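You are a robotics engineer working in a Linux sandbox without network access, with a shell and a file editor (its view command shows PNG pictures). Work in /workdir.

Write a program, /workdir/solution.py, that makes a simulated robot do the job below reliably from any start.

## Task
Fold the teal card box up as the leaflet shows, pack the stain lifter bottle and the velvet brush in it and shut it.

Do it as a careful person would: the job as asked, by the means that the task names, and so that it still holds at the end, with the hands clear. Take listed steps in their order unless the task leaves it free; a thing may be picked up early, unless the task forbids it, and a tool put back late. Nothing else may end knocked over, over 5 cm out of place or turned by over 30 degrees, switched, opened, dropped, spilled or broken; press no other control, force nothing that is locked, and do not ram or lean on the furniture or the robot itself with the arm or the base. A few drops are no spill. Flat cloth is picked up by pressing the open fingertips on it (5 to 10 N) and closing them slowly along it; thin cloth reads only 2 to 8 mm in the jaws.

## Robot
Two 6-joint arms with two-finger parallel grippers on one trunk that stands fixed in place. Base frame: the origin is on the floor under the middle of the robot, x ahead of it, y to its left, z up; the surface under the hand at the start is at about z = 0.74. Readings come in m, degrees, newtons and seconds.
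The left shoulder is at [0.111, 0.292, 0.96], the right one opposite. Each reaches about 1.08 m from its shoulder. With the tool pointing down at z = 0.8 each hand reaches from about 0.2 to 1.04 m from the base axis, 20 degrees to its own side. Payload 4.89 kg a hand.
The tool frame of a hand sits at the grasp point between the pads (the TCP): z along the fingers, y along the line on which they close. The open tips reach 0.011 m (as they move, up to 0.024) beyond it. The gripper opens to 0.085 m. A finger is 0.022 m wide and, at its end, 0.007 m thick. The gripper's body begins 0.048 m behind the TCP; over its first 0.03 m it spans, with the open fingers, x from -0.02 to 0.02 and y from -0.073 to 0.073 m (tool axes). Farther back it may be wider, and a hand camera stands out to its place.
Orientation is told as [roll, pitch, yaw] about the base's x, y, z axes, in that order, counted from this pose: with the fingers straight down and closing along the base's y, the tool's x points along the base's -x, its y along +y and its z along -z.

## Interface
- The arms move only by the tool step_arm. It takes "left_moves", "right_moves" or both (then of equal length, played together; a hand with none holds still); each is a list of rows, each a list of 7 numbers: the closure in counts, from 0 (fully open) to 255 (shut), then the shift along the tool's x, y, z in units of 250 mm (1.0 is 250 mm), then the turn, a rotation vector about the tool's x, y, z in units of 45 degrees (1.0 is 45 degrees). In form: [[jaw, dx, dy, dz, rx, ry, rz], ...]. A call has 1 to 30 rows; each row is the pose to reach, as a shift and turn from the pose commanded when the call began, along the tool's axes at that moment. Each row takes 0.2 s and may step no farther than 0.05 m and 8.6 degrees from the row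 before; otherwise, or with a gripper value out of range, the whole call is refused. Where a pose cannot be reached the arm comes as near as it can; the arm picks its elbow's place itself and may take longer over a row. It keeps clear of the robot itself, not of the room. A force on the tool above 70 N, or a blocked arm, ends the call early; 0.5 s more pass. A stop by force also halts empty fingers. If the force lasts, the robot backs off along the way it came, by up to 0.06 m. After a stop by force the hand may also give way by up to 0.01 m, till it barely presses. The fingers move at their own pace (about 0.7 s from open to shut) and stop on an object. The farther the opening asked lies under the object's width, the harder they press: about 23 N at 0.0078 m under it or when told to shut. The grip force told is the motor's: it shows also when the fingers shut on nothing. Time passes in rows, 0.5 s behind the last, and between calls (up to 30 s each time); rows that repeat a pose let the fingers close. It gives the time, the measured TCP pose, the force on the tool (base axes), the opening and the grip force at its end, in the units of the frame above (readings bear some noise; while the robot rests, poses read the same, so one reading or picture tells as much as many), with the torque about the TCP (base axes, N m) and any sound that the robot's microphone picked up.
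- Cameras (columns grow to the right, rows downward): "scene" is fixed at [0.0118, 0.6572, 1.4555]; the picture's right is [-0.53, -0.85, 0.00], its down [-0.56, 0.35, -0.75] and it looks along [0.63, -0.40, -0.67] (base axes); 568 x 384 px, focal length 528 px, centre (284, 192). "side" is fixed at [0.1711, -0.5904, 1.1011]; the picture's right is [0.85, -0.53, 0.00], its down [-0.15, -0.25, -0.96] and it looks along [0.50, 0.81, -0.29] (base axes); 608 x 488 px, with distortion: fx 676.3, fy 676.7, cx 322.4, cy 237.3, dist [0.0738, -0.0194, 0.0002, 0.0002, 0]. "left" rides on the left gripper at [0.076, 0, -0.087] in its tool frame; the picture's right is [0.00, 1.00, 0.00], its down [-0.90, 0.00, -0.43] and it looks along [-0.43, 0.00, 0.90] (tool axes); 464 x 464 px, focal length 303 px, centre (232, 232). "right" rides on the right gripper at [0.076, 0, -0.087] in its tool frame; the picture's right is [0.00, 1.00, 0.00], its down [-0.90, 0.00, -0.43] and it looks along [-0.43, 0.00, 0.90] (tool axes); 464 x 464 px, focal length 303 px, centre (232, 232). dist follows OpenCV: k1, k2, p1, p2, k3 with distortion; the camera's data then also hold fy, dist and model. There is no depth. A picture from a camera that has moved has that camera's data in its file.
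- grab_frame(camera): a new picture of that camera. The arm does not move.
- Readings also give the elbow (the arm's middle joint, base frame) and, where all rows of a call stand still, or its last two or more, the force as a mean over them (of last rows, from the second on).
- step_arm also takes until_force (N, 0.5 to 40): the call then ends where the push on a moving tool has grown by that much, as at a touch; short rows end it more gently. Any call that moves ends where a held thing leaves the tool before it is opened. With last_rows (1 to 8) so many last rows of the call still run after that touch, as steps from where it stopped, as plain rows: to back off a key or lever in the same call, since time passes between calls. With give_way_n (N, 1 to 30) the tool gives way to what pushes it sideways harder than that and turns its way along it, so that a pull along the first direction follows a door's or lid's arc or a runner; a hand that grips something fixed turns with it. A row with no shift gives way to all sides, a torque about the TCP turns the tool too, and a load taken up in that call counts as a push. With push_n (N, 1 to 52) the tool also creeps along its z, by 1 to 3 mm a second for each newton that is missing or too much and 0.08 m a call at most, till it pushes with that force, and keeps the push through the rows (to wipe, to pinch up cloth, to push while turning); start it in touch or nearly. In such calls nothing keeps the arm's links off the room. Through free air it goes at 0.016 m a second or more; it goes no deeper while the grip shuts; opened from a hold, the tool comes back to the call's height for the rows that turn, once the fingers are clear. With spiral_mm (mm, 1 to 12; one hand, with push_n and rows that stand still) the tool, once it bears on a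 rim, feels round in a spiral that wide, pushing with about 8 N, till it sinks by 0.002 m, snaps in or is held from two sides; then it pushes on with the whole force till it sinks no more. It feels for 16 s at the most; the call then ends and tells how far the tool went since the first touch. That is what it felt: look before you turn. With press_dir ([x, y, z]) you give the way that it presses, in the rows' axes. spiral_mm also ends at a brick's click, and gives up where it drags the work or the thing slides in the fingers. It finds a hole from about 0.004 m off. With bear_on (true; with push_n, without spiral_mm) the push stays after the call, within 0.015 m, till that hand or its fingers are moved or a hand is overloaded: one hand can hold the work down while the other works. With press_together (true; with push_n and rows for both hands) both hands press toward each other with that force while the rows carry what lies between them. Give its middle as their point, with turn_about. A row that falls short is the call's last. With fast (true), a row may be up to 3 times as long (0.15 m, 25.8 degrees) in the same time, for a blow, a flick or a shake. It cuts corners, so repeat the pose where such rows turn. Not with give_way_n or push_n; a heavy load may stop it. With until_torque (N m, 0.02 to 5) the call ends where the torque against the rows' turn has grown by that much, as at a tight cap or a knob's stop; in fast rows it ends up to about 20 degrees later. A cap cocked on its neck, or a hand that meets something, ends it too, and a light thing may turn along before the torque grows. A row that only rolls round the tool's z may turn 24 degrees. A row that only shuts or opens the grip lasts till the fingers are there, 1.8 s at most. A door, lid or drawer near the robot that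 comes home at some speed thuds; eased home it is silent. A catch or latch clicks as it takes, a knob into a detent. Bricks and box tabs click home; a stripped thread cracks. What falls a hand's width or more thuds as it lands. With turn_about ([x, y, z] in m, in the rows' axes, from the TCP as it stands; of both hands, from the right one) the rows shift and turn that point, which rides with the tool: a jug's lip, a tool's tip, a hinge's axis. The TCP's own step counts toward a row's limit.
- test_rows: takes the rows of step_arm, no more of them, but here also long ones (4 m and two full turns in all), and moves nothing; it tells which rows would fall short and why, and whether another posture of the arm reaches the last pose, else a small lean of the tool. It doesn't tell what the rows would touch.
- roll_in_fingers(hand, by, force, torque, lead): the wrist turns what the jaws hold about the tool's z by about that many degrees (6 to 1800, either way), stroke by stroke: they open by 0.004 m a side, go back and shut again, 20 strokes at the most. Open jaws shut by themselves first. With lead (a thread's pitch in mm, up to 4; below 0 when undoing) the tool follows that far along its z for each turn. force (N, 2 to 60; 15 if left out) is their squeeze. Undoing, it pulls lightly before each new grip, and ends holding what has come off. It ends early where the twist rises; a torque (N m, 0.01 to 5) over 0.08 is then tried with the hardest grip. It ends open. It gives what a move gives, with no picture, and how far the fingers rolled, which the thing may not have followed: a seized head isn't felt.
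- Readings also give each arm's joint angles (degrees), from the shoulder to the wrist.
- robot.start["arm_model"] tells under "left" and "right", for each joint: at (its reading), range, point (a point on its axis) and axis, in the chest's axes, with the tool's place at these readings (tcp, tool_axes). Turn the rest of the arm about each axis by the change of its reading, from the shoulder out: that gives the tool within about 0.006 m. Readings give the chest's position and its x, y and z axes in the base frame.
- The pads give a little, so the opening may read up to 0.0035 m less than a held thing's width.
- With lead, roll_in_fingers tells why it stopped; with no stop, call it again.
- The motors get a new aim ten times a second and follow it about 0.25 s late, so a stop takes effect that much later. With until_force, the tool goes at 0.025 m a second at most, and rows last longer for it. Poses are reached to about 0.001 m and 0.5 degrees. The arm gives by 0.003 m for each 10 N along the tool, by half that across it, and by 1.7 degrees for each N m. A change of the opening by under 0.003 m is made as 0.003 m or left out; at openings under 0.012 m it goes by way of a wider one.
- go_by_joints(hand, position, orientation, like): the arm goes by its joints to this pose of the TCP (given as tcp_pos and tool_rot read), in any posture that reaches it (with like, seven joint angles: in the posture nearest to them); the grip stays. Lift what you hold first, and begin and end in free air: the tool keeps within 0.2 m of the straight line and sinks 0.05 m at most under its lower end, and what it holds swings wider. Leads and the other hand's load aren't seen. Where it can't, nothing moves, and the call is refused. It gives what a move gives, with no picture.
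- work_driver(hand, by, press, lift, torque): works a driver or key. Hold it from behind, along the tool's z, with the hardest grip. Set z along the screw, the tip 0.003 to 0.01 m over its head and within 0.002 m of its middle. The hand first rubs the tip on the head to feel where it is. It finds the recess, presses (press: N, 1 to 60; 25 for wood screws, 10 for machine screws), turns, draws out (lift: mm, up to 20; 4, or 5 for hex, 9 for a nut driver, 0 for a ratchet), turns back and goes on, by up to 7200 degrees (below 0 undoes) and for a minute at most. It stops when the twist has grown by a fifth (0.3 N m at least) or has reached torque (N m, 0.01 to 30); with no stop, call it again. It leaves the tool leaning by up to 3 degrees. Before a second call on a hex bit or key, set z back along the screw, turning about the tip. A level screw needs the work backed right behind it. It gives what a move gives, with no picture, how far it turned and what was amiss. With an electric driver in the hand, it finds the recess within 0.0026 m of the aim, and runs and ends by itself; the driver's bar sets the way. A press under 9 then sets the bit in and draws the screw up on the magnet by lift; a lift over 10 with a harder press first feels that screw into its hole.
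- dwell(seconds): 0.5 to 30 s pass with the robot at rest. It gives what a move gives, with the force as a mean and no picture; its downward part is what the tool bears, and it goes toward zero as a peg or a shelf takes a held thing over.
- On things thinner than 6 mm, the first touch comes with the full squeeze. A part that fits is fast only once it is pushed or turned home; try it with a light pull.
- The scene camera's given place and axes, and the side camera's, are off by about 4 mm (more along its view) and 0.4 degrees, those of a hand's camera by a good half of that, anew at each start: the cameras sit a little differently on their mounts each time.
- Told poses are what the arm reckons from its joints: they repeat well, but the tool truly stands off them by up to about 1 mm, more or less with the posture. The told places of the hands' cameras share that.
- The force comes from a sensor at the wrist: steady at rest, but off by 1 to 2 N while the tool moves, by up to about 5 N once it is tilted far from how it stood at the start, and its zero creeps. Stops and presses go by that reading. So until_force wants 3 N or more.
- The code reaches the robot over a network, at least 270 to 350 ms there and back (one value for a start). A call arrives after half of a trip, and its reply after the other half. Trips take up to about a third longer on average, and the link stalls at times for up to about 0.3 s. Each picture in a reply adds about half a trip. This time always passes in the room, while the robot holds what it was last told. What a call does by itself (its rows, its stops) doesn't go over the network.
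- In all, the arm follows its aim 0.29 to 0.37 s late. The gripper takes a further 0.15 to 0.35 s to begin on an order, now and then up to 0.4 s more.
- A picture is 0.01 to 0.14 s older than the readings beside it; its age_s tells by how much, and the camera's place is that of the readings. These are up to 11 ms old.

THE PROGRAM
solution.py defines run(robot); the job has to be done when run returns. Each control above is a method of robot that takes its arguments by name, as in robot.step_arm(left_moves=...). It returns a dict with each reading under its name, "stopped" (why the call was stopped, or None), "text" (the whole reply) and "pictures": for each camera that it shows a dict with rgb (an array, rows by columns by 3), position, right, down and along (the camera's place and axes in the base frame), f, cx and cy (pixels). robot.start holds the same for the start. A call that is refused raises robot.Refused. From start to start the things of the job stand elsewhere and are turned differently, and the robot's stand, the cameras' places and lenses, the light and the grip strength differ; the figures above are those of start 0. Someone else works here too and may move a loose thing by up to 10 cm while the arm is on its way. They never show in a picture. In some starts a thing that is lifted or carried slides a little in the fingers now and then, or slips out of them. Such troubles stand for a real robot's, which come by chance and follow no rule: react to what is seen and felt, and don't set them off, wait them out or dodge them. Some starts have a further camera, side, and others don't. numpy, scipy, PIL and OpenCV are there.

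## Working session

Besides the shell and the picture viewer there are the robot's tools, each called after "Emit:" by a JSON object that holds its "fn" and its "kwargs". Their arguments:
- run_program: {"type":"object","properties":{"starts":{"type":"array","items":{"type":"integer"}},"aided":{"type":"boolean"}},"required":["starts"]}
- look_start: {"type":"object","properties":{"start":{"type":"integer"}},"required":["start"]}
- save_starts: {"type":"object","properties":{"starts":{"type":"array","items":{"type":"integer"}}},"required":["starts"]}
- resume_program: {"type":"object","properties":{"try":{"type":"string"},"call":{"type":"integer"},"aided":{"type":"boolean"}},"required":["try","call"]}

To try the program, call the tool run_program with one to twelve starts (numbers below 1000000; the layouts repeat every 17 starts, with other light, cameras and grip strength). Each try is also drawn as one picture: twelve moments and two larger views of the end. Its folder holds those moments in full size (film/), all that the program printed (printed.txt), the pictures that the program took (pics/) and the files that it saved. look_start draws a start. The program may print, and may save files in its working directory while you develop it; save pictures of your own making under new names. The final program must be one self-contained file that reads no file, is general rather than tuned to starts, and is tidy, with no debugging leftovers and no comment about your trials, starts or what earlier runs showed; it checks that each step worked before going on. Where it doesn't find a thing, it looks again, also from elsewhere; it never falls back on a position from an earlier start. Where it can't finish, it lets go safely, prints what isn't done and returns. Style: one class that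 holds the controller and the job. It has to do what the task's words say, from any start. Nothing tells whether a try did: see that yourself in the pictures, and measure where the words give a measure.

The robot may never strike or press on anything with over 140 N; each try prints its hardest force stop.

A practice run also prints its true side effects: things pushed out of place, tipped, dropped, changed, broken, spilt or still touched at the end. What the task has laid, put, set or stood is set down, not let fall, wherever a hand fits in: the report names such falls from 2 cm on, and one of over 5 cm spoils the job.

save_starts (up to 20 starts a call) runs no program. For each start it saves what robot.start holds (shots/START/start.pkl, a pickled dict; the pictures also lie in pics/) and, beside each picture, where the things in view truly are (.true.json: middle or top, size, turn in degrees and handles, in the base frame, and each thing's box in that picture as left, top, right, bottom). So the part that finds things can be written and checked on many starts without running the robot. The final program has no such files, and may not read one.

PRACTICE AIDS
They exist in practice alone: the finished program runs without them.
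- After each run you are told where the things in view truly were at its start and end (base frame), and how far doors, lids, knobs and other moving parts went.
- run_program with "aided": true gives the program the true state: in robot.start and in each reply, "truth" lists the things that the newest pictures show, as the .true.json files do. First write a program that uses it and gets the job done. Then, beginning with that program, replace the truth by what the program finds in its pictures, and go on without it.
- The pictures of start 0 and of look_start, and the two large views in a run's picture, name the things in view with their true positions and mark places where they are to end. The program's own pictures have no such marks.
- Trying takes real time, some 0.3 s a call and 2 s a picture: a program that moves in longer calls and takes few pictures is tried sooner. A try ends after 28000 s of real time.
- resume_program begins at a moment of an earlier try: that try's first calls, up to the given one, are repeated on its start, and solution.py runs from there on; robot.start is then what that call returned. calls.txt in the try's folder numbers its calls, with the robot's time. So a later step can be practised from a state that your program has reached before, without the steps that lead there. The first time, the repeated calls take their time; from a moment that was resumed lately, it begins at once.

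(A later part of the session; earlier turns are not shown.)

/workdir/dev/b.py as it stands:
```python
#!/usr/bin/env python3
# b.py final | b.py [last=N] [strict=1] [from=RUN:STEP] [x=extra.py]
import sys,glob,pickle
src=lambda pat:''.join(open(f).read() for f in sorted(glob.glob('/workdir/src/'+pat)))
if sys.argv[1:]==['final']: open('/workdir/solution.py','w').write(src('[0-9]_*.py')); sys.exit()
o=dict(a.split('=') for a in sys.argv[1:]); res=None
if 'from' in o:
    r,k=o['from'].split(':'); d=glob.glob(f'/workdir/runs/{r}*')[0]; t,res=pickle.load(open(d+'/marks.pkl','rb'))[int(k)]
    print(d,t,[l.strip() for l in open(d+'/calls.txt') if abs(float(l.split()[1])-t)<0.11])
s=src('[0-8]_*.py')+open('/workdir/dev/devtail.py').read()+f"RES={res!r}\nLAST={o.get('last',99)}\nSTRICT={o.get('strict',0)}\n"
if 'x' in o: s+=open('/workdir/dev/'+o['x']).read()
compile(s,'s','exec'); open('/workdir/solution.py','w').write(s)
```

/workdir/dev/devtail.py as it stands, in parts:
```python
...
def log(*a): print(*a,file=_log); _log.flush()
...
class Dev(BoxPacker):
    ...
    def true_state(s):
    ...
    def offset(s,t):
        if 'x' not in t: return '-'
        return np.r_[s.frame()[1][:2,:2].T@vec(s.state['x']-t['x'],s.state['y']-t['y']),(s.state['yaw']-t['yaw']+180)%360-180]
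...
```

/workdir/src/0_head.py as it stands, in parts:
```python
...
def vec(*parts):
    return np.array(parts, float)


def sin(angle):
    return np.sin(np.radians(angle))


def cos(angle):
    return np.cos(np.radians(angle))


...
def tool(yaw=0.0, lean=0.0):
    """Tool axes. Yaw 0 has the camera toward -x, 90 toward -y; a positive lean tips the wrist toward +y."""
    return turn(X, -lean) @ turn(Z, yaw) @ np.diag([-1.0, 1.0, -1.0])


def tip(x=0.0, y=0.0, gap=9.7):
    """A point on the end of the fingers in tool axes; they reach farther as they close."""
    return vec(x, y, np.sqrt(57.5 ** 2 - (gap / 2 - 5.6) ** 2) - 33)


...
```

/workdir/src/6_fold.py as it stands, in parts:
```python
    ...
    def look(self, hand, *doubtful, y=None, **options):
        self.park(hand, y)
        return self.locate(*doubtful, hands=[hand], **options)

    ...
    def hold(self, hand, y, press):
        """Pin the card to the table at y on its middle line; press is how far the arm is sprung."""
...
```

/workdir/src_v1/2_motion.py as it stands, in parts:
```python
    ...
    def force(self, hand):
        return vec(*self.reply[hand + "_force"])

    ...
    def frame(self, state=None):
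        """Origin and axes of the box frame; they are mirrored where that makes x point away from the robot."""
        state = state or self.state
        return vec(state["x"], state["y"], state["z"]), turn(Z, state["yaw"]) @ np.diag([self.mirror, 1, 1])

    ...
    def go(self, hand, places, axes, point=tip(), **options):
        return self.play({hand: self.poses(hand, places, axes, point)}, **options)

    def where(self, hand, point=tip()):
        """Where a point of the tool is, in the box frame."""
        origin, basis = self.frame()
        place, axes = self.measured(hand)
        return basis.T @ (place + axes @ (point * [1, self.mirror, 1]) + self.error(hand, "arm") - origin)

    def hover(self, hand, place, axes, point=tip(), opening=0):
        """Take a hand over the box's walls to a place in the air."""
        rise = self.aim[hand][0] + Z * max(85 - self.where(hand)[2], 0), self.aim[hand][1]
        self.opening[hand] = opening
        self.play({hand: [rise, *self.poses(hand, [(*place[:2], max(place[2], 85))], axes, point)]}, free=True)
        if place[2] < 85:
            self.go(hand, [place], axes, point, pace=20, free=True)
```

```bash
cd /workdir && sed -n '/^== 2/,$p' runs/044_start15/log.txt | cut -c1-150 | sed -n 24,30p;  sed -n '/^== 2/,$p' runs/044_start5/log.txt | cut -c1-150 | sed -n 24,30p; grep -n "flap\|fl=" runs/044_start13/log.txt | cut -c1-140 | head -20; cat runs/044_start15/calls.txt | sed -n 40,60p | cut -c1-150; ls dev
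```

```text
   142.6 F [157.9 -10.3  86.2] f[-0.3 -0.9  0.3]   
   144.5 F [157.4 -10.6   7.6] f[-0.1 -0.5  0.6]   
   148.1 F [126.1 -10.2  28.4] f[-0.6 -0.1 -0.3] fs=1  
   149.7 F [156.8  -9.9  28.8] f[-0.6 -0.6 -0.1]   
   153.6 F [  0.2 -97.7 205. ] f[ 0.4 -0.4  0.1]   
L7 err [1.3 1.  0.2] [[142, 144]] nbe=-12(-22) fs=42(1)  0.2s
   158.0 F [156.9 -10.6  85. ] f[-0.1 -0.8  0.4]   
   176.7 F [157.1 -10.3  84.9] f[-0.4 -0.3  0.3]   
   178.4 F [158.1 -10.4   8.5] f[-0.  -0.3  0.5]   
   182.0 F [126.  -10.2  28.4] f[ 0.3 -0.1 -0.3] fs=4  
   183.5 F [157.3 -10.5  28.7] f[-0.2 -0.5  0. ]   
   187.2 F [ -0.7 -98.8 204.3] f[ 0.   0.  -0.4]   
L8 err [0.5 1.  0.3] [[149, 149]] nbe=-12(-21) fs=40(4)  0.2s
   191.5 F [157.6  -9.7  85.1] f[ 0.1 -0.4  0. ]   
189:== 8 fold the lid's wings and flap 480.6
233:L37 err [ 1.5  0.1 -0.1] [[111, 113]] fl=2(0) Rr 0.2s
236:   605.3 B [  0.5 307.1  23. ] f[0.9 8.7 4.9] fl=54  
237:   606.8 B [ -0.2 331.6  21.5] f[0.6 0.1 0.1] fl=25  
239:L38 err [ 0.5  0.7 -0. ] [[105, 106]] fl=27(25) Rr 0.2s
242:   619.1 B [  0.4 270.5  28. ] f[1.5 3.7 0.3] fl=121  
243:   621.6 B [ -0.4 315.8  65.6] f[ 0.   0.3 -0.8] fl=66  
245:L39 err [ 1.  -0.2 -0.1] [[106, 109]] fl=67(66) Rr 0.2s
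304:   782.4 F [  0.9 -70.1  76.2] f[ 0.5 -2.6  1. ] bw=86 ld=72 fl=108  
305:   784.5 B [ 0.5 -3.2 74.5] f[-0.2  1.8  5.6] F [  0.5 -75.5  52.2] f[ 1.6 -2.4  0.5] bw=87 ld=82 fl=105 fbe=89  
306:   786.1 F [   0.9 -130.1  100.4] f[1.3 0.7 1. ] ld=83 fl=92  
307:   791.7 B [ 0.7 -7.4 55.9] f[-0.7  1.1 13.5] bw=89 ld=93 fl=87 fbe=91  
308:   794.5 B [  0.2  15.9 105.6] f[ 0.3 -0.6  0.2] bw=88 ld=94 fl=85 fbe=90  
311:L46 err [ 0.6 -1.  -0.1] [[263, 263], [38, 38]] ld=91(94) fl=73(85)  0.6s
40 93.1 s step_arm
41 95.0 s step_arm
42 97.2 s step_arm
43 99.8 s step_arm
44 100.2 s grab_frame
45 104.1 s step_arm
46 106.0 s step_arm
47 109.6 s step_arm
48 111.3 s step_arm
49 115.1 s step_arm
50 115.5 s grab_frame
51 119.6 s step_arm
52 121.4 s step_arm
53 128.5 s step_arm
54 130.2 s step_arm
55 132.4 s step_arm
56 136.1 s step_arm
57 136.4 s grab_frame
58 138.2 s step_arm
59 138.6 s grab_frame
60 142.6 s step_arm
L
a.png
b.png
b.py
devtail.py
e1.py
e10.py
e11.py
e12.py
e13.py
e14.py
e15.py
e16.py
e17.py
e18.py
e19.py
e2.py
e20.py
e21.py
e22.py
e23.py
e3.py
e4.py
e5.py
e6.py
e7.py
e8.py
e9.py
ed.py
geom.py
gm.py
lib.py
lk.py
m_left.png
m_right.png
m_scene.png
m_side.png
mk.py
mo.py
mont.py
off.py
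ortho.py
plan_view.py
re_.py
s1.py
t1.py
t2.py
t3.py
t4.py
t5.py
t6.py
```

```bash
cd /workdir && cat > dev/x1.py <<'EOF'
class E(Dev):
    def run(s):
        s.hold(s.aft,50,20); h=s.fore
        s.look(h)
        for sign,deep,low in ((-1,10.5,-0.5),(1,10.5,-0.5)):
            corner=tip(11*sign); 
            corner = tip(-11 * np.sign(tool()[:, 0] @ (sign*X)))
            at=lambda o,u:vec(sign*(91.4+o),-10,u)
            s.hover(h,at(55,8),tool(),corner)
            s.go(h,[at(55,low)],tool(),corner,pace=5.5); log(s.where(h,corner))
            for o in (49,46,43,40,48-deep):
                s.go(h,[at(o,low)],tool(),corner,pace=5.5); log(o,s.where(h,corner),s.offset(s.true_state()),s.frame()[1].T@s.force(s.aft))
            arm=48-deep
            for a in (3,6,9,12,15,20,30,40,50):
                s.go(h,[at(arm*cos(a),arm*sin(a)+low)],tool(),corner,pace=5.5); log(a,s.where(h,corner),s.offset(s.true_state()))
            s.go(h,[at(55,arm*sin(50))],tool(),corner,pace=15)
CLASS=E
EOF
python3 dev/b.py from=044_start8:2 x=x1.py
```

```text
/workdir/runs/044_start8 82.2 ['33 82.2 s step_arm']
```

Emit:
{"fn": "resume_program", "kwargs": {"try": "044_start8", "call": 33, "aided": true}}

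```text
start 8: the program ran to its end; ended at 157 s after 45 calls; force stops 0; side effects: care box is still touched; picture: runs/045_start8/film.png
truly, at the start (base frame, m): teal card box middle [0.681, 0.307, 0.741], turned 166.0 degrees; stain lifter bottle middle [0.742, 0.64, 0.75], turned -33.0 degrees; teal card box inside top [0.681, 0.306, 0.743], turned 166.0 degrees; velvet brush middle [0.7, -0.052, 0.751], turned 4.0 degrees; teal card box lid flap middle [0.612, 0.021, 0.741], turned to 0.0 degrees (shut 90.0, open 0.0); teal card box lid middle [0.634, 0.112, 0.741], turned to 0.0 degrees (shut 90.0, open 0.0); teal card box right lid wing middle [0.531, 0.134, 0.741], turned to 0.0 degrees (shut 90.0, open 0.0); scrap tray middle [0.585, 0.815, 0.755], turned -90.0 degrees; teal card box left lid wing middle [0.736, 0.084, 0.741], turned to 0.0 degrees (shut 90.0, open 0.0); teal card box back wall middle [0.657, 0.207, 0.741], turned to -0.0 degrees (shut 90.0, open 0.0); teal card box right back ear middle [0.545, 0.235, 0.741], turned to 0.0 degrees (shut 90.0, open 0.0); teal card box left back ear middle [0.769, 0.18, 0.741], turned to 0.0 degrees (shut 90.0, open 0.0)
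truly, at the end (base frame, m): teal card box middle [0.663, 0.336, 0.741], turned 176.0 degrees; stain lifter bottle middle [0.742, 0.64, 0.75], turned -33.0 degrees; teal card box inside top [0.662, 0.334, 0.743], turned 176.0 degrees; velvet brush middle [0.7, -0.052, 0.751], turned 4.0 degrees; teal card box back wall middle [0.655, 0.233, 0.742], turned to 0.5 degrees (shut 90.0, open 0.0); teal card box left side middle [0.778, 0.327, 0.743], turned to 2.9 degrees (shut 90.0, open 0.0); teal card box left front ear middle [0.786, 0.431, 0.743], turned to 0.0 degrees (shut 90.0, open 0.0); teal card box right back ear middle [0.539, 0.242, 0.742], turned to 0.3 degrees (shut 90.0, open 0.0); teal card box left back ear middle [0.77, 0.224, 0.743], turned to 0.2 degrees (shut 90.0, open 0.0); teal card box right side middle [0.547, 0.345, 0.742], turned to 1.2 degrees (shut 90.0, open 0.0); teal card box lid middle [0.647, 0.135, 0.742], turned to -0.5 degrees (shut 90.0, open 0.0); box leaflet middle [0.927, 0.218, 0.873], turned -96.0 degrees; teal card box front wall middle [0.671, 0.439, 0.742], turned to 0.6 degrees (shut 90.0, open 0.0); teal card box right lid wing middle [0.542, 0.14, 0.742], turned to 0.1 degrees (shut 90.0, open 0.0); teal card box left lid wing middle [0.752, 0.124, 0.742], turned to 0.1 degrees (shut 90.0, open 0.0); teal card box wall top middle [0.673, 0.466, 0.742], turned to -0.1 degrees (shut 90.0, open 0.0)
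truly, parts that move: teal card box lid flap turns from 90 (shut) to 0 (open) degrees: 0 at the start, 0 to 0.1 on the way, 0.1 at the end; teal card box lid turns from 90 (shut) to 0 (open) degrees: 0 at the start, -0.5 to 0 on the way, -0.5 at the end; teal card box right lid wing turns from 90 (shut) to 0 (open) degrees: 0 at the start, 0 to 0.1 on the way, 0.1 at the end; teal card box left lid wing turns from 90 (shut) to 0 (open) degrees: 0 at the start, 0 to 0.1 on the way, 0.1 at the end; teal card box back wall turns from 90 (shut) to 0 (open) degrees: -0 at the start, -0 to 0.5 on the way, 0.5 at the end; teal card box right back ear turns from 90 (shut) to 0 (open) degrees: 0 at the start, 0 to 0.3 on the way, 0.3 at the end; teal card box left back ear turns from 90 (shut) to 0 (open) degrees: 0 at the start, 0 to 0.2 on the way, 0.2 at the end; teal card box right front ear turns from 90 (shut) to 0 (open) degrees: -0 at the start, -0 to -0 on the way, 0 at the end
```

```bash
cd /workdir && cut -c1-120 $(dev/L)/log.txt | tail -70
```

```text
    97.1 B [-0.3 43.7 18.3] f[-1.3  1.3 -1.6]   
    99.4 B [ 0.7 44.1  3.8] f[-8.9  6.9 33.1]   
   100.9 F [ -0.7 -97.5 205.9] f[ 0.2 -0.1  0.1]   
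L1 err [-1.   0.3  0.1] [[148, 148]]   0.1s
   106.2 F [-156.4  -11.9   83.6] f[ 0.3 -0.3  0.1]   
   108.1 F [-157.6   -9.2    8. ] f[0.1 0.4 0.3]   
   109.5 F [-157.3  -10.    -0.5] f[0.6 0.4 0.5]   
[-146.3  -10.    -0.5]
   111.0 F [-151.    -9.6   -0.5] f[0.  0.3 2.3]   
49 [-140.    -9.7   -0.5] [-1.2  0.4 -0.1] [-6.4  4.1 32.5]
   112.2 F [-149.4   -9.8   -0.6] f[-5.9  0.5  2.2]   
46 [-138.4   -9.8   -0.6] [-1.2  0.4 -0.1] [-6.6  3.8 32.5]
   113.5 F [-148.8  -10.2   -0.7] f[-12.   -0.8   3.3]   
43 [-137.8  -10.2   -0.8] [-1.9  0.4  0.1] [-4.5  3.1 32.5]
   114.7 F [-147.3  -10.5   -0.3] f[-15.1  -2.7   5. ]   
40 [-136.3  -10.6   -0.4] [-3.2  0.   0.4] [-1.3  3.1 31.5]
   116.0 F [-145.9  -10.8   -0.5] f[-17.8  -3.3   5.3]   
37.5 [-134.9  -10.8   -0.6] [-5.  -0.   0.7] [ 1.3  2.9 30.9]
   117.2 F [-144.7  -10.8   -0.2] f[-16.2  -3.5   0.2]   
3 [-133.7  -10.8   -0.4] [-5.5 -0.2  0.7]
   118.6 F [-144.6  -11.1    1.4] f[-13.4  -2.9  -0.3] ns=2  
6 [-133.6  -11.1    1.3] [-6.  -0.2  0.7]
   119.8 F [-144.2  -11.1    3.6] f[-13.2  -2.2  -0.8] ns=5  
9 [-133.2  -11.2    3.5] [-6.  -0.2  0.7]
   121.0 F [-143.9  -11.     5. ] f[-14.5  -4.7  -1.1] ns=7  
12 [-132.9  -11.     4.8] [-6.5 -0.4  0.9]
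   122.4 F [-143.4  -11.     6.6] f[-13.   -3.   -1.9] ns=9  
15 [-132.4  -11.     6.5] [-6.5 -0.4  0.9]
   123.6 F [-142.7  -11.     9.9] f[-15.5  -4.   -1.3] ns=12  
20 [-131.7  -11.1    9.7] [-6.5 -0.4  0.9]
   125.1 F [-134.    -9.7   17.8] f[-0.2  0.1 -0.2] ns=1  
30 [-123.    -9.7   17.8] [-7.  -0.3  0.9]
   126.6 F [-130.4   -9.7   23.4] f[-0.1  0.2 -0.4]   
40 [-119.4   -9.7   23.5] [-7.  -0.3  0.9]
   128.0 F [-126.   -10.    27.5] f[ 0.3  0.9 -0.1]   
50 [-115.   -10.    27.6] [-7.  -0.3  0.9]
   129.7 F [-157.    -9.4   28.6] f[ 0.5  0.3 -0.2]   
   132.7 F [157.7 -10.2  85.1] f[ 0.6  0.7 -0.3]   
   134.5 F [157.9 -10.3   8.9] f[ 0.5  0.3 -0.3]   
   136.2 F [157.4 -10.4  -0.6] f[0.6 0.4 0.7]   
[146.4 -10.4  -0.6]
   137.7 F [154.8 -11.    0.5] f[12.  -0.8 -0.1]   
49 [143.8 -11.    0.3] [-5.  -0.3  0.7] [-0.4  4.1 32. ]
   138.9 F [153.  -11.8   0.7] f[15.1 -1.2 -0.3] fs=1  
46 [142.  -11.7   0.5] [-3.  -0.2  0.2] [-3.7  5.4 32.3]
   140.3 F [151.5 -12.4   1.7] f[18.  -3.1 -0.2] fs=3  
43 [140.5 -12.3   1.5] [-1.5 -0.4  0. ] [-6.7  6.  33.2]
   141.5 F [150.  -12.9   2.9] f[21.2 -3.6  0.2]   
40 [139.  -12.9   2.6] [-0.3 -0.2 -0.3] [-8.6  6.9 33.4]
   142.8 F [148.3 -13.8   2.7] f[24.3 -5.6  0.4]   
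37.5 [137.3 -13.8   2.4] [ 1.3 -0.1 -0.6] [-11.1   7.6  34.3]
   144.0 F [147.6 -13.8   4.7] f[24.8 -7.1 -0.4] fs=6  
3 [136.6 -13.8   4.4] [ 1.8 -0.2 -0.8]
   145.3 F [146.9 -14.    5.8] f[21.2 -7.2 -0.3] fs=7  
6 [136.  -14.    5.5] [ 2.3 -0.2 -0.6]
   146.5 F [146.5 -14.1   8.1] f[21.1 -6.9 -0.1] fs=10  
9 [135.5 -14.1   7.8] [ 2.3 -0.2 -0.6]
   147.8 F [146.1 -14.1  10.1] f[21.3 -6.6 -0.3] fs=12  
12 [135.1 -14.    9.8] [ 2.3 -0.2 -0.6]
   149.0 F [145.7 -13.9  11.6] f[21.3 -6.5 -0.6] fs=14  
15 [134.7 -13.9  11.3] [ 2.3 -0.2 -0.6]
   150.2 F [141.2 -11.4  15.1] f[-1.   0.8  0.5] fs=4  
20 [130.2 -11.4  14.9] [ 2.3  0.  -0.6]
   151.8 F [134.6  -9.9  18. ] f[ 0.5  0.9 -1.2]   
30 [123.6  -9.9  18. ] [ 1.8  0.1 -0.8]
   153.2 F [130.4 -10.6  24.1] f[-0.1  0.6 -0.2]   
40 [119.4 -10.6  24.1] [ 1.8  0.6 -1. ]
   154.7 F [126.1 -10.4  28.2] f[ 0.7 -0.1 -0.3]   
50 [115.1 -10.4  28.2] [ 1.6  0.6 -1. ]
   156.3 F [157.1 -10.1  28.8] f[-0.2  0.5  0.2]   
```

```bash
cd /workdir && for s in 0 1 3; do echo "#### $s"; sed -n '/^== 5/,/^== 6/p' runs/044_start$s/log.txt | cut -c1-150 | head -42; done
```

```text
#### 0
== 5 roll the inner wall over till it clicks 279.5
   281.9 F [ -0.1 -51.7 205.2] f[ 0.2 -0.4  0.1]   
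L17 err [-0.7  1.5 -0.2] [[143, 153]] wt=7(1)  0.2s
   285.0 F [   0.8 -160.    52.4] f[ 0.5 -0.5  1.1]   
   288.6 F [ -0.1 -84.3  67. ] f[-0.1 -3.8  1.4] fw=91 wt=6 iw=29  
   299.0 F [  0.4 -69.2  53.1] f[-7.4 -4.7 37.7] fw=94 wt=59 iw=25 ns=82 nfe=126 fs=82 ffe=128  
   301.6 F [  0.3 -96.1  95.4] f[ 0.7  0.3 -0.2] fw=54 wt=32 iw=24 nfe=90 ffe=90  
   303.7 F [ -0.2 -26.  205.2] f[ 0.6 -0.1 -0.4]   
L18 err [-0.9  3.3 -0.1] [[198, 206]] wt=43(32) iw=16(24)  0.1s
   306.1 F [ -0.6 -85.9 110.3] f[0.8 1.  0.3]   
   309.6 F [  0.7 -44.9  58.2] f[-0.5  1.4  7.1] fw=66 wt=60 iw=45 nfe=94 ffe=94  
   314.1 F [  0.7 -40.8  37.6] f[-9.8 -2.  58.8] fw=77 wt=24 iw=100 ns=92 nfe=98 fs=92 ffe=98  
   318.0 F [  1.  -44.9  37.5] f[-3.2  0.1  9.4] wt=33 iw=91  stopped in row 15 (right hand): the force on the tool passed its limit
!! stopped in row 15 (right hand): the force on the tool passed its limit at 71 N (the readings are from after the stop); the commanded pose is now th

#### 1
== 5 roll the inner wall over till it clicks 307.8
   309.8 F [  0.5 -51.3 205.1] f[ 0.3 -0.4 -0.2]   
L18 err [-0.4  0.7 -0.2] [[151, 155]]   0.1s
   312.8 F [  -0.6 -159.7   51.8] f[-0.1 -0.3  0. ]   
   316.2 F [  0.3 -83.9  66.6] f[ 0.2 -3.3  0.7] fw=90 wt=6 iw=22  
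   326.3 F [  0.7 -69.3  52.1] f[-6.  -2.6 35.2] fw=92 wt=70 iw=18 nfe=114 fs=86 ffe=119  
   328.8 F [  0.5 -95.8  95.1] f[-0.  -0.2 -0.2] fw=52 wt=37 iw=21 nfe=90 fs=84 ffe=90  
   330.7 F [ -0.3 -25.5 205.3] f[ 0.   0.  -0.2]   
L19 err [-0.1  2.4 -0.1] [[194, 202]]   0.1s
   332.8 F [ -0.3 -86.4 110. ] f[ 0.4 -0.2  0. ]   
   336.1 F [  0.2 -44.8  57.2] f[-0.9  0.1  3.6] fw=66 wt=68 iw=38 ffe=92  
   340.5 F [  0.8 -40.1  35.6] f[-11.1   2.1  51.2] fw=80 wt=24 iw=103 ns=92 nfe=95 fs=92 ffe=96  
   345.4 F [  0.5 -53.6  20.7] f[-0.6 41.7 19.5] fw=91 wt=26 iw=121 ns=87 nfe=91 ffe=95  
   348.2 F [ -0.7 -39.5  80. ] f[-0.2  0.3 -0.5] fw=53 wt=35 iw=67 ns=85 nfe=88 fs=84 ffe=88  
   349.5 F [  0.  -74.4  56.6] f[-1.5 -0.4  1.9] fw=48 wt=39 iw=78  
   355.3 F [  0.3 -72.5  50.4] f[-7.6  0.1 32.7] wt=38 iw=86 ns=90 nfe=103 fs=90 ffe=104  
   357.0 F [  0.  -74.5  84. ] f[-0.1  0.1 -0.4] wt=36 iw=67 ns=85 nfe=90 fs=84 ffe=90  
   358.9 F [  0.    4.6 203.8] f[-0.2  0.  -0.2]   
L20 err [-0.5  3.3 -0.2] [[99, 131]] wt=7(36) iw=19(67)  0.1s
   362.1 F [  -0.4 -160.1   52.6] f[ 0.1 -0.  -0.3]   
   365.6 F [  0.2 -83.3  66.7] f[-0.1 -0.7  0. ] fw=50  
   375.6 F [  0.8 -69.7  49.2] f[-7.3 -0.3 33.3] fw=58 wt=38 iw=84 ns=90 nfe=94 fs=90 ffe=96  
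   378.1 F [  0.7 -96.8  94.4] f[ 0.1 -0.3 -0.5] fw=53 wt=36 iw=67 ns=85 nfe=89 fs=84 ffe=90  
   380.0 F [ -0.5 -24.8 204.5] f[ 0.6 -0.4  0.1]   
L21 err [-0.3  2.2 -0. ] [[159, 173]] wt=45(36) iw=20(67)  0.1s
   382.1 F [  0.2 -86.6 110.9] f[-0.3 -1.   0.5]   
   385.4 F [  0.  -44.7  55.9] f[ 0.4 -0.4 -0.2]   
   389.7 F [  0.3 -43.1  10.1] f[ 0.2  0.5 -0.2]   
   394.6 F [ -0.2 -71.1   9. ] f[ 0.   0.9 -0.3] fw=46 wt=34 iw=65  
   397.3 F [ -0.1 -38.5  80.3] f[-0.1 -0.4 -0.3]   
   398.6 F [  0.  -74.1  56.1] f[-0.7  0.2  1.1] fw=37 wt=39 iw=80  
   404.3 F [  0.  -73.8  49.6] f[-5.8 -2.5 28.4] fw=35 wt=41 iw=86 ns=89 nfe=95 fs=89 ffe=95  
   406.2 F [ -0.8 -73.7  85. ] f[ 0.   0.  -0.4] fw=41 wt=35 iw=67 ns=85 nfe=90 fs=84 ffe=90  
   408.1 F [ -1.7   4.8 204.7] f[ 0.6  0.2 -0.5]   
L22 err [ 0.  -3.6 -0.1] [[140, 175]] wt=49(35) iw=20(67)  0.1s
   410.4 F [  1.  -87.4 110.2] f[0.7 0.2 0.4]   
   413.6 F [  1.2 -44.8  55.6] f[ 0.1 -0.1 -0.2]   
   417.9 F [  1.2 -42.6   9.7] f[0.1 0.2 0.6]   
   422.8 F [  0.9 -70.8   9.3] f[-0.3  0.5 -0.1] wt=34 iw=66  
   425.6 F [  0.9 -38.2  80.1] f[-0.3  0.1  0. ]   
   426.9 F [  0.7 -73.2  56.5] f[0.1 0.1 0.7] fw=33 wt=39 iw=80  
   432.6 F [ -0.2 -74.7  35.2] f[-0.4  0.7  0.6] fw=30 wt=48 iw=100 nfe=98 ffe=97  
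#### 3
== 5 roll the inner wall over till it clicks 265.5
   267.8 F [  0.3 -53.  204.4] f[ 0.6 -0.  -0.1]   
L16 err [ 1.2  2.8 -0.2] [[139, 151]] nbe=-13(-22)  0.1s
   270.8 F [   1.1 -159.8   52.1] f[0.2 0.1 0.5]   
   274.4 F [  0.2 -84.   66.7] f[ 0.2 -5.2  0.9] fw=91 wt=14 iw=21 nfe=91  
   284.7 F [  0.7 -70.4  50.2] f[-6.8 -0.7 37.4] wt=86 iw=9 ns=90 nfe=105 fs=90 ffe=105  
   287.3 F [  0.1 -95.9  94.9] f[ 0.3  0.6 -0.2] fw=52 wt=48 iw=16 ns=87 nfe=89 fs=84 ffe=90  
   289.4 F [ -0.1 -24.9 205. ] f[0.  0.3 0.2]   
L17 err [1.2 2.3 0.1] [[193, 204]] iw=22(16) nbe=-13(-22)  0.1s
   291.7 F [  0.4 -87.4 110. ] f[-0.1  0.5  0.1]   
   295.1 F [ -0.2 -44.5  57.5] f[1.  0.1 2.8] fw=72 wt=76 iw=25 ffe=94  
   299.5 F [  0.4 -42.7  10.7] f[0.4 1.1 2.9] fw=88 iw=78 ns=89 fs=89 ffe=89  
   304.6 F [ -0.7 -65.4   9.8] f[ 0.6 15.1  1.5] fw=90 wt=72 iw=108  
   307.4 F [ -0.5 -39.1  80.1] f[ 0.2  0.6 -0.7] iw=106  
   308.8 F [ -0.3 -74.1  56.3] f[0.3 0.6 0.3]   
   314.6 F [  0.  -73.4  49.9] f[-8.5  2.1 34.8] wt=90 iw=89 click, click 
   316.7 F [  0.3 -73.7  84.7] f[-0.4  0.6 -1. ]   
   318.7 F [  0.1   4.2 205.2] f[ 0.5  0.2 -0.8]   
L18 err [ 1.2 -4.1  0.1] [[197, 203]] nbe=-13(-22)  0.1s
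== 6 turn in the back ears 318.7
```

```bash
cd /workdir && for s in 2 13; do echo "#### $s"; sed -n '/^== 5/,/^== 6/p' runs/044_start$s/log.txt | cut -c1-150 | head -16; done; for s in 0 1 2 3 13; do echo "#### $s"; sed -n '/^== 4/,/^== 5/p' runs/044_start$s/log.txt | cut -c1-150 | grep -v "\]   $"; done; grep "^L" runs/044_start0/log.txt | cut -c1-60 | head -20
```

```text
#### 2
== 5 roll the inner wall over till it clicks 325.3
   327.6 F [  0.7 -51.  204.9] f[-0.2 -0.7 -0.6]   
L18 err [-0.8  2.   0.1] [[156, 162]] wt=6(12)  0.1s
   330.9 F [  -0.3 -159.9   52.2] f[ 0.3 -0.2 -1.9]   
   334.6 F [  0.5 -83.8  66. ] f[ 1.1 -3.3 -0.2] fw=91 wt=16 ffe=91  
   344.9 F [  1.1 -71.   49.9] f[-8.6  0.1 35.5] wt=87 iw=5 ns=90 nfe=110 fs=90 ffe=110  
   347.6 F [  0.2 -95.4  94.3] f[-0.3 -0.1 -1.6] fw=52 wt=50 iw=12 ns=86 nfe=91 fs=84 ffe=90  
   349.7 F [  0.3 -25.3 205.1] f[-0.4 -0.4 -0.5]   
L19 err [-0.5  3.1  0.1] [[203, 212]] iw=21(12)  0.1s
   352.2 F [ -0.6 -87.5 110.2] f[ 0.2 -0.6 -0.4]   
   355.7 F [  0.1 -44.5  57.1] f[-0.8  0.1  2.5] fw=69 wt=82 iw=20 fs=85 ffe=94  
   360.1 F [ -0.3 -42.3   9.6] f[0.1 1.5 0.1] fw=87 wt=68 iw=85 ns=89 nfe=89 fs=89 ffe=89  
   365.2 F [  0.2 -65.4  10.2] f[-0.9 16.6  0.8] fw=90 wt=72 iw=108  
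   368.1 F [ -0.  -39.   79.5] f[ 0.4 -0.  -1.3] wt=74 iw=105  
   370.5 F [ -0.3 -73.5  56.4] f[-0.1  0.3 -0.2]   
   376.4 F [  0.4 -73.   49.7] f[-10.4   3.3  31.3] wt=90 iw=90 click, click 
#### 13
== 5 roll the inner wall over till it clicks 320.4
   322.6 F [  0.4 -52.  204.6] f[ 0.1  0.1 -0.2]   
L18 err [0.2 0.4 0. ] [[151, 162]] nbe=-12(-22)  0.2s
   325.6 F [  -0.4 -159.6   52.1] f[ 0.1  0.1 -0.2]   
   329.2 F [  0.5 -83.7  66.3] f[ 0.4 -4.1 -0.4] fw=91 wt=13 iw=17  
   339.5 F [  1.2 -71.   49.8] f[-8.   0.8 36.5] wt=92 iw=13 ns=91 nfe=97 fs=91 ffe=98  
   342.1 F [  0.6 -95.5  94.9] f[-0.3  0.2 -0.4] fw=52 wt=52 iw=15 ns=87 nfe=90 fs=84 ffe=90  
   344.1 F [ -0.2 -24.7 205.1] f[ 0.2  0.2 -0.6]   
L19 err [0.1 1.2 0.1] [[193, 205]] wt=45(52) iw=25(15) nbe=-10(-22)  0.2s
   346.4 F [  0.  -87.1 110. ] f[0.  0.2 0. ]   
   349.8 F [  0.2 -44.6  57.2] f[1.  0.4 2. ] fw=73 wt=77 iw=23 fs=85 ffe=94  
   354.2 F [ -0.3 -42.7  10.7] f[0.1 1.3 1.7] fw=88 wt=83 iw=71 ns=89 fs=89 ffe=90  
   359.2 F [  0.2 -65.3  10. ] f[-1.4 15.7  3.8] fw=90 wt=75 iw=105  
   362.1 F [ -0.1 -39.3  79.8] f[ 0.   0.1 -0.8] wt=77 iw=102  
   363.5 F [ -0.  -74.6  55.6] f[ 0.3  0.4 -0.2]   
   369.3 F [  0.6 -73.6  50. ] f[-5.8  2.1 32.6] wt=90 iw=89 click, click 
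#### 0
== 4 raise the front wall 244.6
L14 err [-0.9  1.1 -0.1] [[135, 135]] fw=1(-0) iw=-3  0.2s
   258.7 F [   0.3 -167.9   41.3] f[-1.5 -9.   7.7] wt=12 iw=49  
   260.8 F [  -0.1 -198.4   21.6] f[0.4 0.8 0.2] wt=1 iw=23  
L15 err [-0.7  1.3 -0.2] [[137, 138]] fw=1(-0) iw=17  0.3s
   275.5 F [ -0.1 -74.2  78.5] f[ 1.  -1.5  2.6] fw=86 wt=9 iw=40  
   277.5 F [  -0.5 -169.6   84.4] f[0.1 0.6 0.9] fw=45 wt=1 iw=24  
L16 err [-0.3  2.  -0.2] [[142, 147]] fw=43(45) iw=25  0.3s
== 5 roll the inner wall over till it clicks 279.5
#### 1
== 4 raise the front wall 275.6
L15 err [-0.4  1.  -0. ] [[135, 135]] fw=1(-0) iw=-3  0.2s
   289.1 F [   0.1 -167.8   41. ] f[-1.7 -9.3  6.8] wt=15 iw=44  
   291.0 F [  -0.8 -197.8   21.6] f[-0.1 -0.3 -0.2] wt=3 iw=21  
L16 err [-0.3  1.  -0.2] [[137, 138]] fw=0(0) iw=19  0.2s
   304.0 F [  0.2 -73.6  77.7] f[-0.5 -1.4  2.6] fw=85 wt=12 iw=36  
   305.9 F [  -0.5 -169.9   84.2] f[-0.3  0.  -0.4] fw=45 wt=4 iw=21  
L17 err [-0.5  1.6 -0.2] [[147, 151]] fw=44(45) iw=24  0.2s
== 5 roll the inner wall over till it clicks 307.8
#### 2
== 4 raise the front wall 289.9
L15 err [-0.4  1.9 -0.2] [[139, 140]] fw=1(-0) iw=-3  0.2s
   304.1 F [   0.6 -169.6   41.3] f[ -0.4 -10.2   6.3] wt=28 iw=28  
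   306.2 F [   0.1 -198.2   22.3] f[ 0.7  0.1 -1. ] wt=12 iw=12  
L16 err [-0.5  2.2  0.1] [[141, 142]] fw=3(0) wt=3(12) iw=16  0.3s
   321.1 F [  0.4 -74.6  79. ] f[ 0.4 -1.9  1.5] fw=86 wt=23 iw=21  
   323.2 F [   0.  -169.9   84.6] f[ 0.4 -0.1 -0.8] fw=45 wt=12 iw=12  
L17 err [-0.8  2.3  0.1] [[156, 163]] fw=46(45) wt=3(12) iw=20  0.3s
== 5 roll the inner wall over till it clicks 325.3
#### 3
== 4 raise the front wall 231.5
L13 err [1.2 0.1 0.1] [[133, 134]] fw=1(-0) iw=-3 nbe=-12(-22)  0.2s
   245.8 F [   0.6 -168.9   40.6] f[-1.3 -9.3  6.1] wt=21 iw=35  
   247.8 F [  -0.3 -198.2   21.8] f[ 0.1  0.9 -0.1] wt=7 iw=15  
L14 err [ 1.5 -0.2 -0.1] [[132, 134]] fw=2(-0) iw=16 nbe=-12(-22)  0.2s
   261.4 F [ -0.5 -74.   78.5] f[-0.3 -1.2  2.2] fw=87 wt=16 iw=26  
   263.4 F [   0.3 -170.    84.4] f[ 0.3  0.2 -0.6] fw=46 wt=8 iw=16  
L15 err [ 1.5  2.8 -0.2] [[134, 147]] fw=44(46) iw=22(16) nbe=-13(-22)  0.3s
== 5 roll the inner wall over till it clicks 265.5
#### 13
== 4 raise the front wall 286.9
L15 err [-0.1 -0.  -0.1] [[139, 143]] fw=1(-0) iw=-3 nbe=-12(-22)  0.2s
   300.9 F [   0.1 -168.5   41.2] f[ 0.1 -9.1  6.4] wt=23 iw=34  
   302.8 F [  -0.4 -198.4   21.9] f[ 0.1  0.7 -0.3] wt=9 iw=15  
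L16 err [ 0.2  0.6 -0. ] [[137, 141]] fw=2(1) wt=3(9) iw=18 nbe=-12(-22)  0.2s
   316.4 F [  0.8 -75.   78.9] f[-0.5 -1.2  1.7] fw=86 wt=18 iw=26  
   318.4 F [  -0.1 -170.3   84.9] f[-0.1  0.1 -0.8] fw=45 wt=9 iw=16  
L17 err [ 0.2  0.4 -0. ] [[147, 157]] fw=45(45) wt=2(9) iw=23(16) nbe=-12(-22)  0.2s
== 5 roll the inner wall over till it clicks 320.4
L0 err [-0.4  1.1 -0.1] [[127, 127], [143, 143]]   0.2s
L1 err [-0.3  1.3 -0.1] [[141, 141], [131, 131]]   0.2s
L2 err [-0.6  1.2 -0.2] [[148, 149], [94, 94]]   0.1s
L3 err [-0.6  1.  -0.2] [[126, 127], [142, 142]]   0.1s
L4 err [-0.8  0.9 -0.1] [[143, 143]] ns=0(0)  0.2s
L5 err [-0.7  1.2 -0.1] [[143, 143]] ns=28(15)  0.2s
L6 err [-0.8  1.1 -0.2] [[144, 145]] ns=86(85)  0.2s
L7 err [-0.8  1.  -0.2] [[144, 144]] fs=0(0)  0.2s
L8 err [-0.5  1.1 -0.3] [[144, 145]] fs=28(20)  0.2s
L9 err [-0.5  1.2 -0.1] [[152, 152]] fs=84(84)  0.2s
L10 err [-0.4  1.  -0.1] [[151, 151]] nfe=-15(-15)  0.2s
L11 err [-0.7  0.9  0.1] [[141, 141]] nfe=90(90)  0.2s
L12 err [-0.7  1.   0.1] [[143, 143]] ffe=-12(-11)  0.2s
L13 err [-0.6  1.  -0.1] [[135, 136]] ffe=90(90)  0.2s
L14 err [-0.9  1.1 -0.1] [[135, 135]] fw=1(-0) iw=-3  0.2s
L15 err [-0.7  1.3 -0.2] [[137, 138]] fw=1(-0) iw=17  0.3s
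L16 err [-0.3  2.  -0.2] [[142, 147]] fw=43(45) iw=25  0.3s
L17 err [-0.7  1.5 -0.2] [[143, 153]] wt=7(1)  0.2s
L18 err [-0.9  3.3 -0.1] [[198, 206]] wt=43(32) iw=16(24)  0
```

```bash
cd /workdir && python3 dev/lk.py 044_start0 17 18 cols=2 sc=1.5 && ls runs/044_start0 runs/044_start0/film
```

```text
runs/044_start0:
calls.txt
film
film.png
log.txt
looks.pkl
marks.pkl
pics
printed.txt
solution.py
survey.pkl

runs/044_start0/film:
00_0s.png
01_26s.png
02_43s.png
03_68s.png
04_88s.png
05_112s.png
06_128s.png
07_157s.png
08_190s.png
09_227s.png
10_275s.png
11_318s.png
```

View /workdir/dev/a.png

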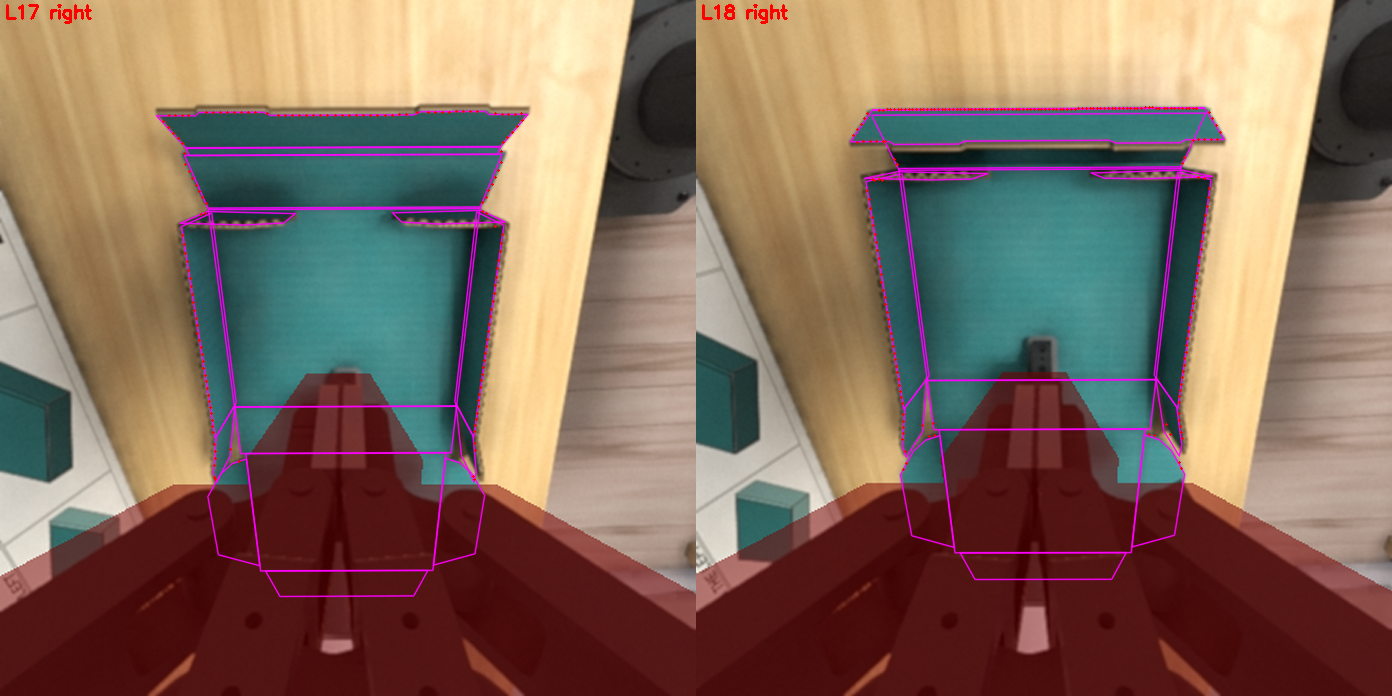

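```bash
cd /workdir && cat > dev/x2.py <<'EOF'
class E(Dev):
    def run(s):
        hand, axes, lead = s.fore, tool(90), tip(-11)
        s.look(hand)
        s.go(hand, [(0, -160, 130), (0, -160, 85), (0, -149, 52)], axes, lead, free=True)
        s.go(hand, [(0, -128, 52), (0, -117, 56), (0, -105, 61), (0, -89, 66), (0, -72, 66.5)], axes, lead, pace=8)
        for p in [(0, -67, 62), (0, -64, 57), (0, -64, 52), (0, -64, 47),(0,-64,42)]:
            s.go(hand,[p],axes,lead,pace=2)
        ax=tool(-90,30); b=s.aft
        s.go(b,[(0,50,30)],tool(0,35),tip(0,7),pace=10)
        s.go(b,[(0,30,90),(0,-40,85)],ax,lead,free=True)
        for p in [(-41,62),(-41,50),(-43,38),(-50,26),(-60,19),(-68,17),(-74,17),(-80,17)]:
            s.go(b,[(0,*p)],ax,lead,pace=4); log('   F',s.where(hand),s.frame()[1].T@s.force(hand),s.offset(s.true_state()))
        s.go(hand,[(0,-64,36)],axes,lead,pace=2)
        s.go(b,[(0,-50,20),(0,0,90)],ax,lead,pace=15)
        s.go(hand,[(0,-64,90)],axes,lead,pace=10)
CLASS=E
EOF
python3 dev/b.py from=044_start0:5 x=x2.py
```

```text
/workdir/runs/044_start0 279.5 ['114 279.5 s step_arm']
```

Emit:
{"fn": "resume_program", "kwargs": {"try": "044_start0", "call": 114, "aided": true}}

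```text
start 0: the program ran to its end; ended at 308 s after 14 calls; force stops 1, the hardest at 70 N; side effects: care box roll is still touched; care box inner is still touched; picture: runs/046_start0/film.png
truly, at the start (base frame, m): teal card box middle [0.65, 0.086, 0.741], turned 17.0 degrees; stain lifter bottle middle [0.695, 0.559, 0.75], turned 1.0 degrees; teal card box inside top [0.65, 0.088, 0.743], turned 17.0 degrees; velvet brush middle [0.54, -0.133, 0.751], turned -81.0 degrees; teal card box lid flap middle [0.564, 0.368, 0.741], turned to 0.0 degrees (shut 90.0, open 0.0); teal card box left front ear middle [0.571, -0.048, 0.741], turned to -0.0 degrees (shut 90.0, open 0.0); teal card box right lid wing middle [0.691, 0.312, 0.741], turned to 0.0 degrees (shut 90.0, open 0.0); teal card box lid middle [0.591, 0.278, 0.741], turned to 0.0 degrees (shut 90.0, open 0.0); scrap tray middle [0.535, 0.715, 0.755], turned -90.0 degrees; teal card box inner wall middle [0.696, -0.065, 0.741], turned to 0.0 degrees (shut 90.0, open 0.0); teal card box wall top middle [0.689, -0.039, 0.741], turned to -0.0 degrees (shut 90.0, open 0.0); teal card box left side middle [0.54, 0.052, 0.741], turned to 0.0 degrees (shut 90.0, open 0.0); teal card box front wall middle [0.681, -0.013, 0.741], turned to -0.0 degrees (shut 90.0, open 0.0); screw button middle [0.655, 0.857, 0.935], turned -90.0 degrees; teal card box left lid wing middle [0.49, 0.25, 0.741], turned to 0.0 degrees (shut 90.0, open 0.0); teal card box right back ear middle [0.731, 0.218, 0.741], turned to 0.0 degrees (shut 90.0, open 0.0)
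truly, at the end (base frame, m): teal card box middle [0.613, 0.145, 0.763], turned -3.0 degrees; stain lifter bottle middle [0.695, 0.559, 0.75], turned 1.0 degrees; teal card box inside top [0.613, 0.146, 0.765], turned -3.0 degrees; velvet brush middle [0.54, -0.133, 0.751], turned -81.0 degrees; teal card box wall top middle [0.608, 0.057, 0.788], turned to 93.4 degrees (shut 90.0, open 0.0); teal card box inner wall middle [0.61, 0.084, 0.784], turned to 25.7 degrees (shut 90.0, open 0.0); teal card box front wall middle [0.608, 0.061, 0.764], turned to 87.0 degrees (shut 90.0, open 0.0); teal card box right front ear middle [0.671, 0.063, 0.765], turned to 89.4 degrees (shut 90.0, open 0.0); teal card box left front ear middle [0.546, 0.069, 0.765], turned to 89.4 degrees (shut 90.0, open 0.0); teal card box right side middle [0.704, 0.134, 0.786], turned to 90.1 degrees (shut 90.0, open 0.0); teal card box left side middle [0.521, 0.143, 0.786], turned to 90.1 degrees (shut 90.0, open 0.0); teal card box back wall middle [0.618, 0.245, 0.79], turned to -3.1 degrees (shut 90.0, open 0.0); teal card box right back ear middle [0.714, 0.232, 0.814], turned to -10.6 degrees (shut 90.0, open 0.0); teal card box left back ear middle [0.519, 0.242, 0.814], turned to -15.0 degrees (shut 90.0, open 0.0); teal card box lid middle [0.623, 0.341, 0.809], turned to -1.7 degrees (shut 90.0, open 0.0); teal card box right lid wing middle [0.728, 0.338, 0.81], turned to 0.1 degrees (shut 90.0, open 0.0)
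truly, parts that move: teal card box lid flap turns from 90 (shut) to 0 (open) degrees: 0 at the start, -0.1 to 0 on the way, 0 at the end; teal card box left front ear turns from 90 (shut) to 0 (open) degrees: -0 at the start, -35 to 158.1 on the way, 89.4 at the end; teal card box right lid wing turns from 90 (shut) to 0 (open) degrees: 0 at the start, 0 to 0.1 on the way, 0.1 at the end; teal card box lid turns from 90 (shut) to 0 (open) degrees: 0 at the start, -1.7 to 0 on the way, -1.7 at the end; teal card box inner wall turns from 90 (shut) to 0 (open) degrees: 0 at the start, 0 to 48.6 on the way, 25.7 at the end; teal card box wall top turns from 90 (shut) to 0 (open) degrees: -0 at the start, -0.2 to 97.3 on the way, 93.4 at the end; teal card box left side turns from 90 (shut) to 0 (open) degrees: 0 at the start, 0 to 148.5 on the way, 90.1 at the end; teal card box front wall turns from 90 (shut) to 0 (open) degrees: -0 at the start, -0.2 to 92 on the way, 87 at the end
EXC stopped in row 4 (left hand): the force on the tool passed its limit at 70 N (the readings are from after the stop) (hand on the other arm); the commanded pose is now the measured one
```

```bash
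cd /workdir && cut -c1-140 $(dev/L)/log.txt | tail -70
```

```text
   281.0 F [  0.1 -51.7 205.2] f[ 0.1 -0.6 -0.3]   
L0 err [-0.6  2.1 -0.2] [[141, 148]]   0.1s
   284.1 F [   0.3 -159.9   52.1] f[0.8 0.4 0.6]   
   287.8 F [  0.2 -84.2  67.5] f[ 0.3 -4.2  1.1] fw=91 wt=6 iw=30 nfe=92 ffe=91  
   289.6 F [  0.1 -79.1  64.3] f[-1.4 -5.7  5.3] fw=92 wt=12 iw=40 nfe=110 ffe=105  
   291.3 F [  0.5 -75.5  60.8] f[-2.9 -5.8  7.3] wt=23 iw=46 nfe=115 ffe=108  
   292.9 F [  0.3 -73.7  57.5] f[-2.1 -0.1 10.1] wt=33 iw=47 nfe=108 ffe=104  
   294.6 F [  0.5 -73.2  55. ] f[-1.3  0.9 15.7] wt=43 iw=45 nfe=100 ffe=98  
   296.3 F [  0.2 -72.2  53.5] f[-5.2  1.5 23.2] wt=57 iw=33 nfe=98  
   298.5 B [-0.5 44.3 33.9] f[ 0.9 -0.1 -0.1] fw=90 wt=61 iw=30 nfe=96  
   302.3 B [ -0.5 -30.1  79.2] f[0.9 0.2 0. ] wt=64 iw=29  
   304.6 B [  2.3 -30.4  71.8] f[-3.9  5.1 35.8] fw=87 wt=94 iw=23 bw=-1 ns=90 nfe=90 fs=90 ffe=90  
   F [  1.  -77.2  49.2] [ 0.1 -3.6 15.7] [-0.9  2.8 -0.1]
   306.4 B [  3.3 -29.6  68.2] f[-6.3  7.3 55. ] wt=97  
   F [  1.1 -82.1  48.4] [ 3.4 -9.1 12.3] [-1.4  3.8 -0.1]
   308.3 B [  5.4 -31.6  65.2] f[-0.1  0.6  5.6] wt=95 iw=26 bw=-3 ld=-2  stopped in row 4 (left hand): the force on the tool passed its lim
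s.offset(s.true_state()))
    ~~~~^^^^^^^^^^^^^^^^^^^^^^^^^^^
  File "solution.py", line 262, in go
    return self.play({hand: self.poses(hand, places, axes, point)}, **options)
           ~~~~~~~~~^^^^^^^^^^^^^^^^^^^^^^^^^^^^^^^^^^^^^^^^^^^^^^^^^^^^^^^^^^
  File "solution.py", line 1116, in play
    try: return super().play(tracks,*a,**k)
                ~~~~~~~~~~~~^^^^^^^^^^^^^^^
  File "solution.py", line 223, in play
    raise RuntimeError(short.group(0) if short else self.reply["stopped"])
RuntimeError: stopped in row 4 (left hand): the force on the tool passed its limit at 70 N (the readings are from after the stop) (hand on t
```

```bash
cd /workdir && ls runs/046_start0/film runs/046_start0/pics | tail -22
```

```text
runs/046_start0/film:
00_0s.png
01_26s.png
02_43s.png
03_68s.png
04_88s.png
05_112s.png
06_128s.png
07_157s.png
08_190s.png
09_227s.png
10_275s.png
11_308s.png

runs/046_start0/pics:
146_right.json
146_right.png
```

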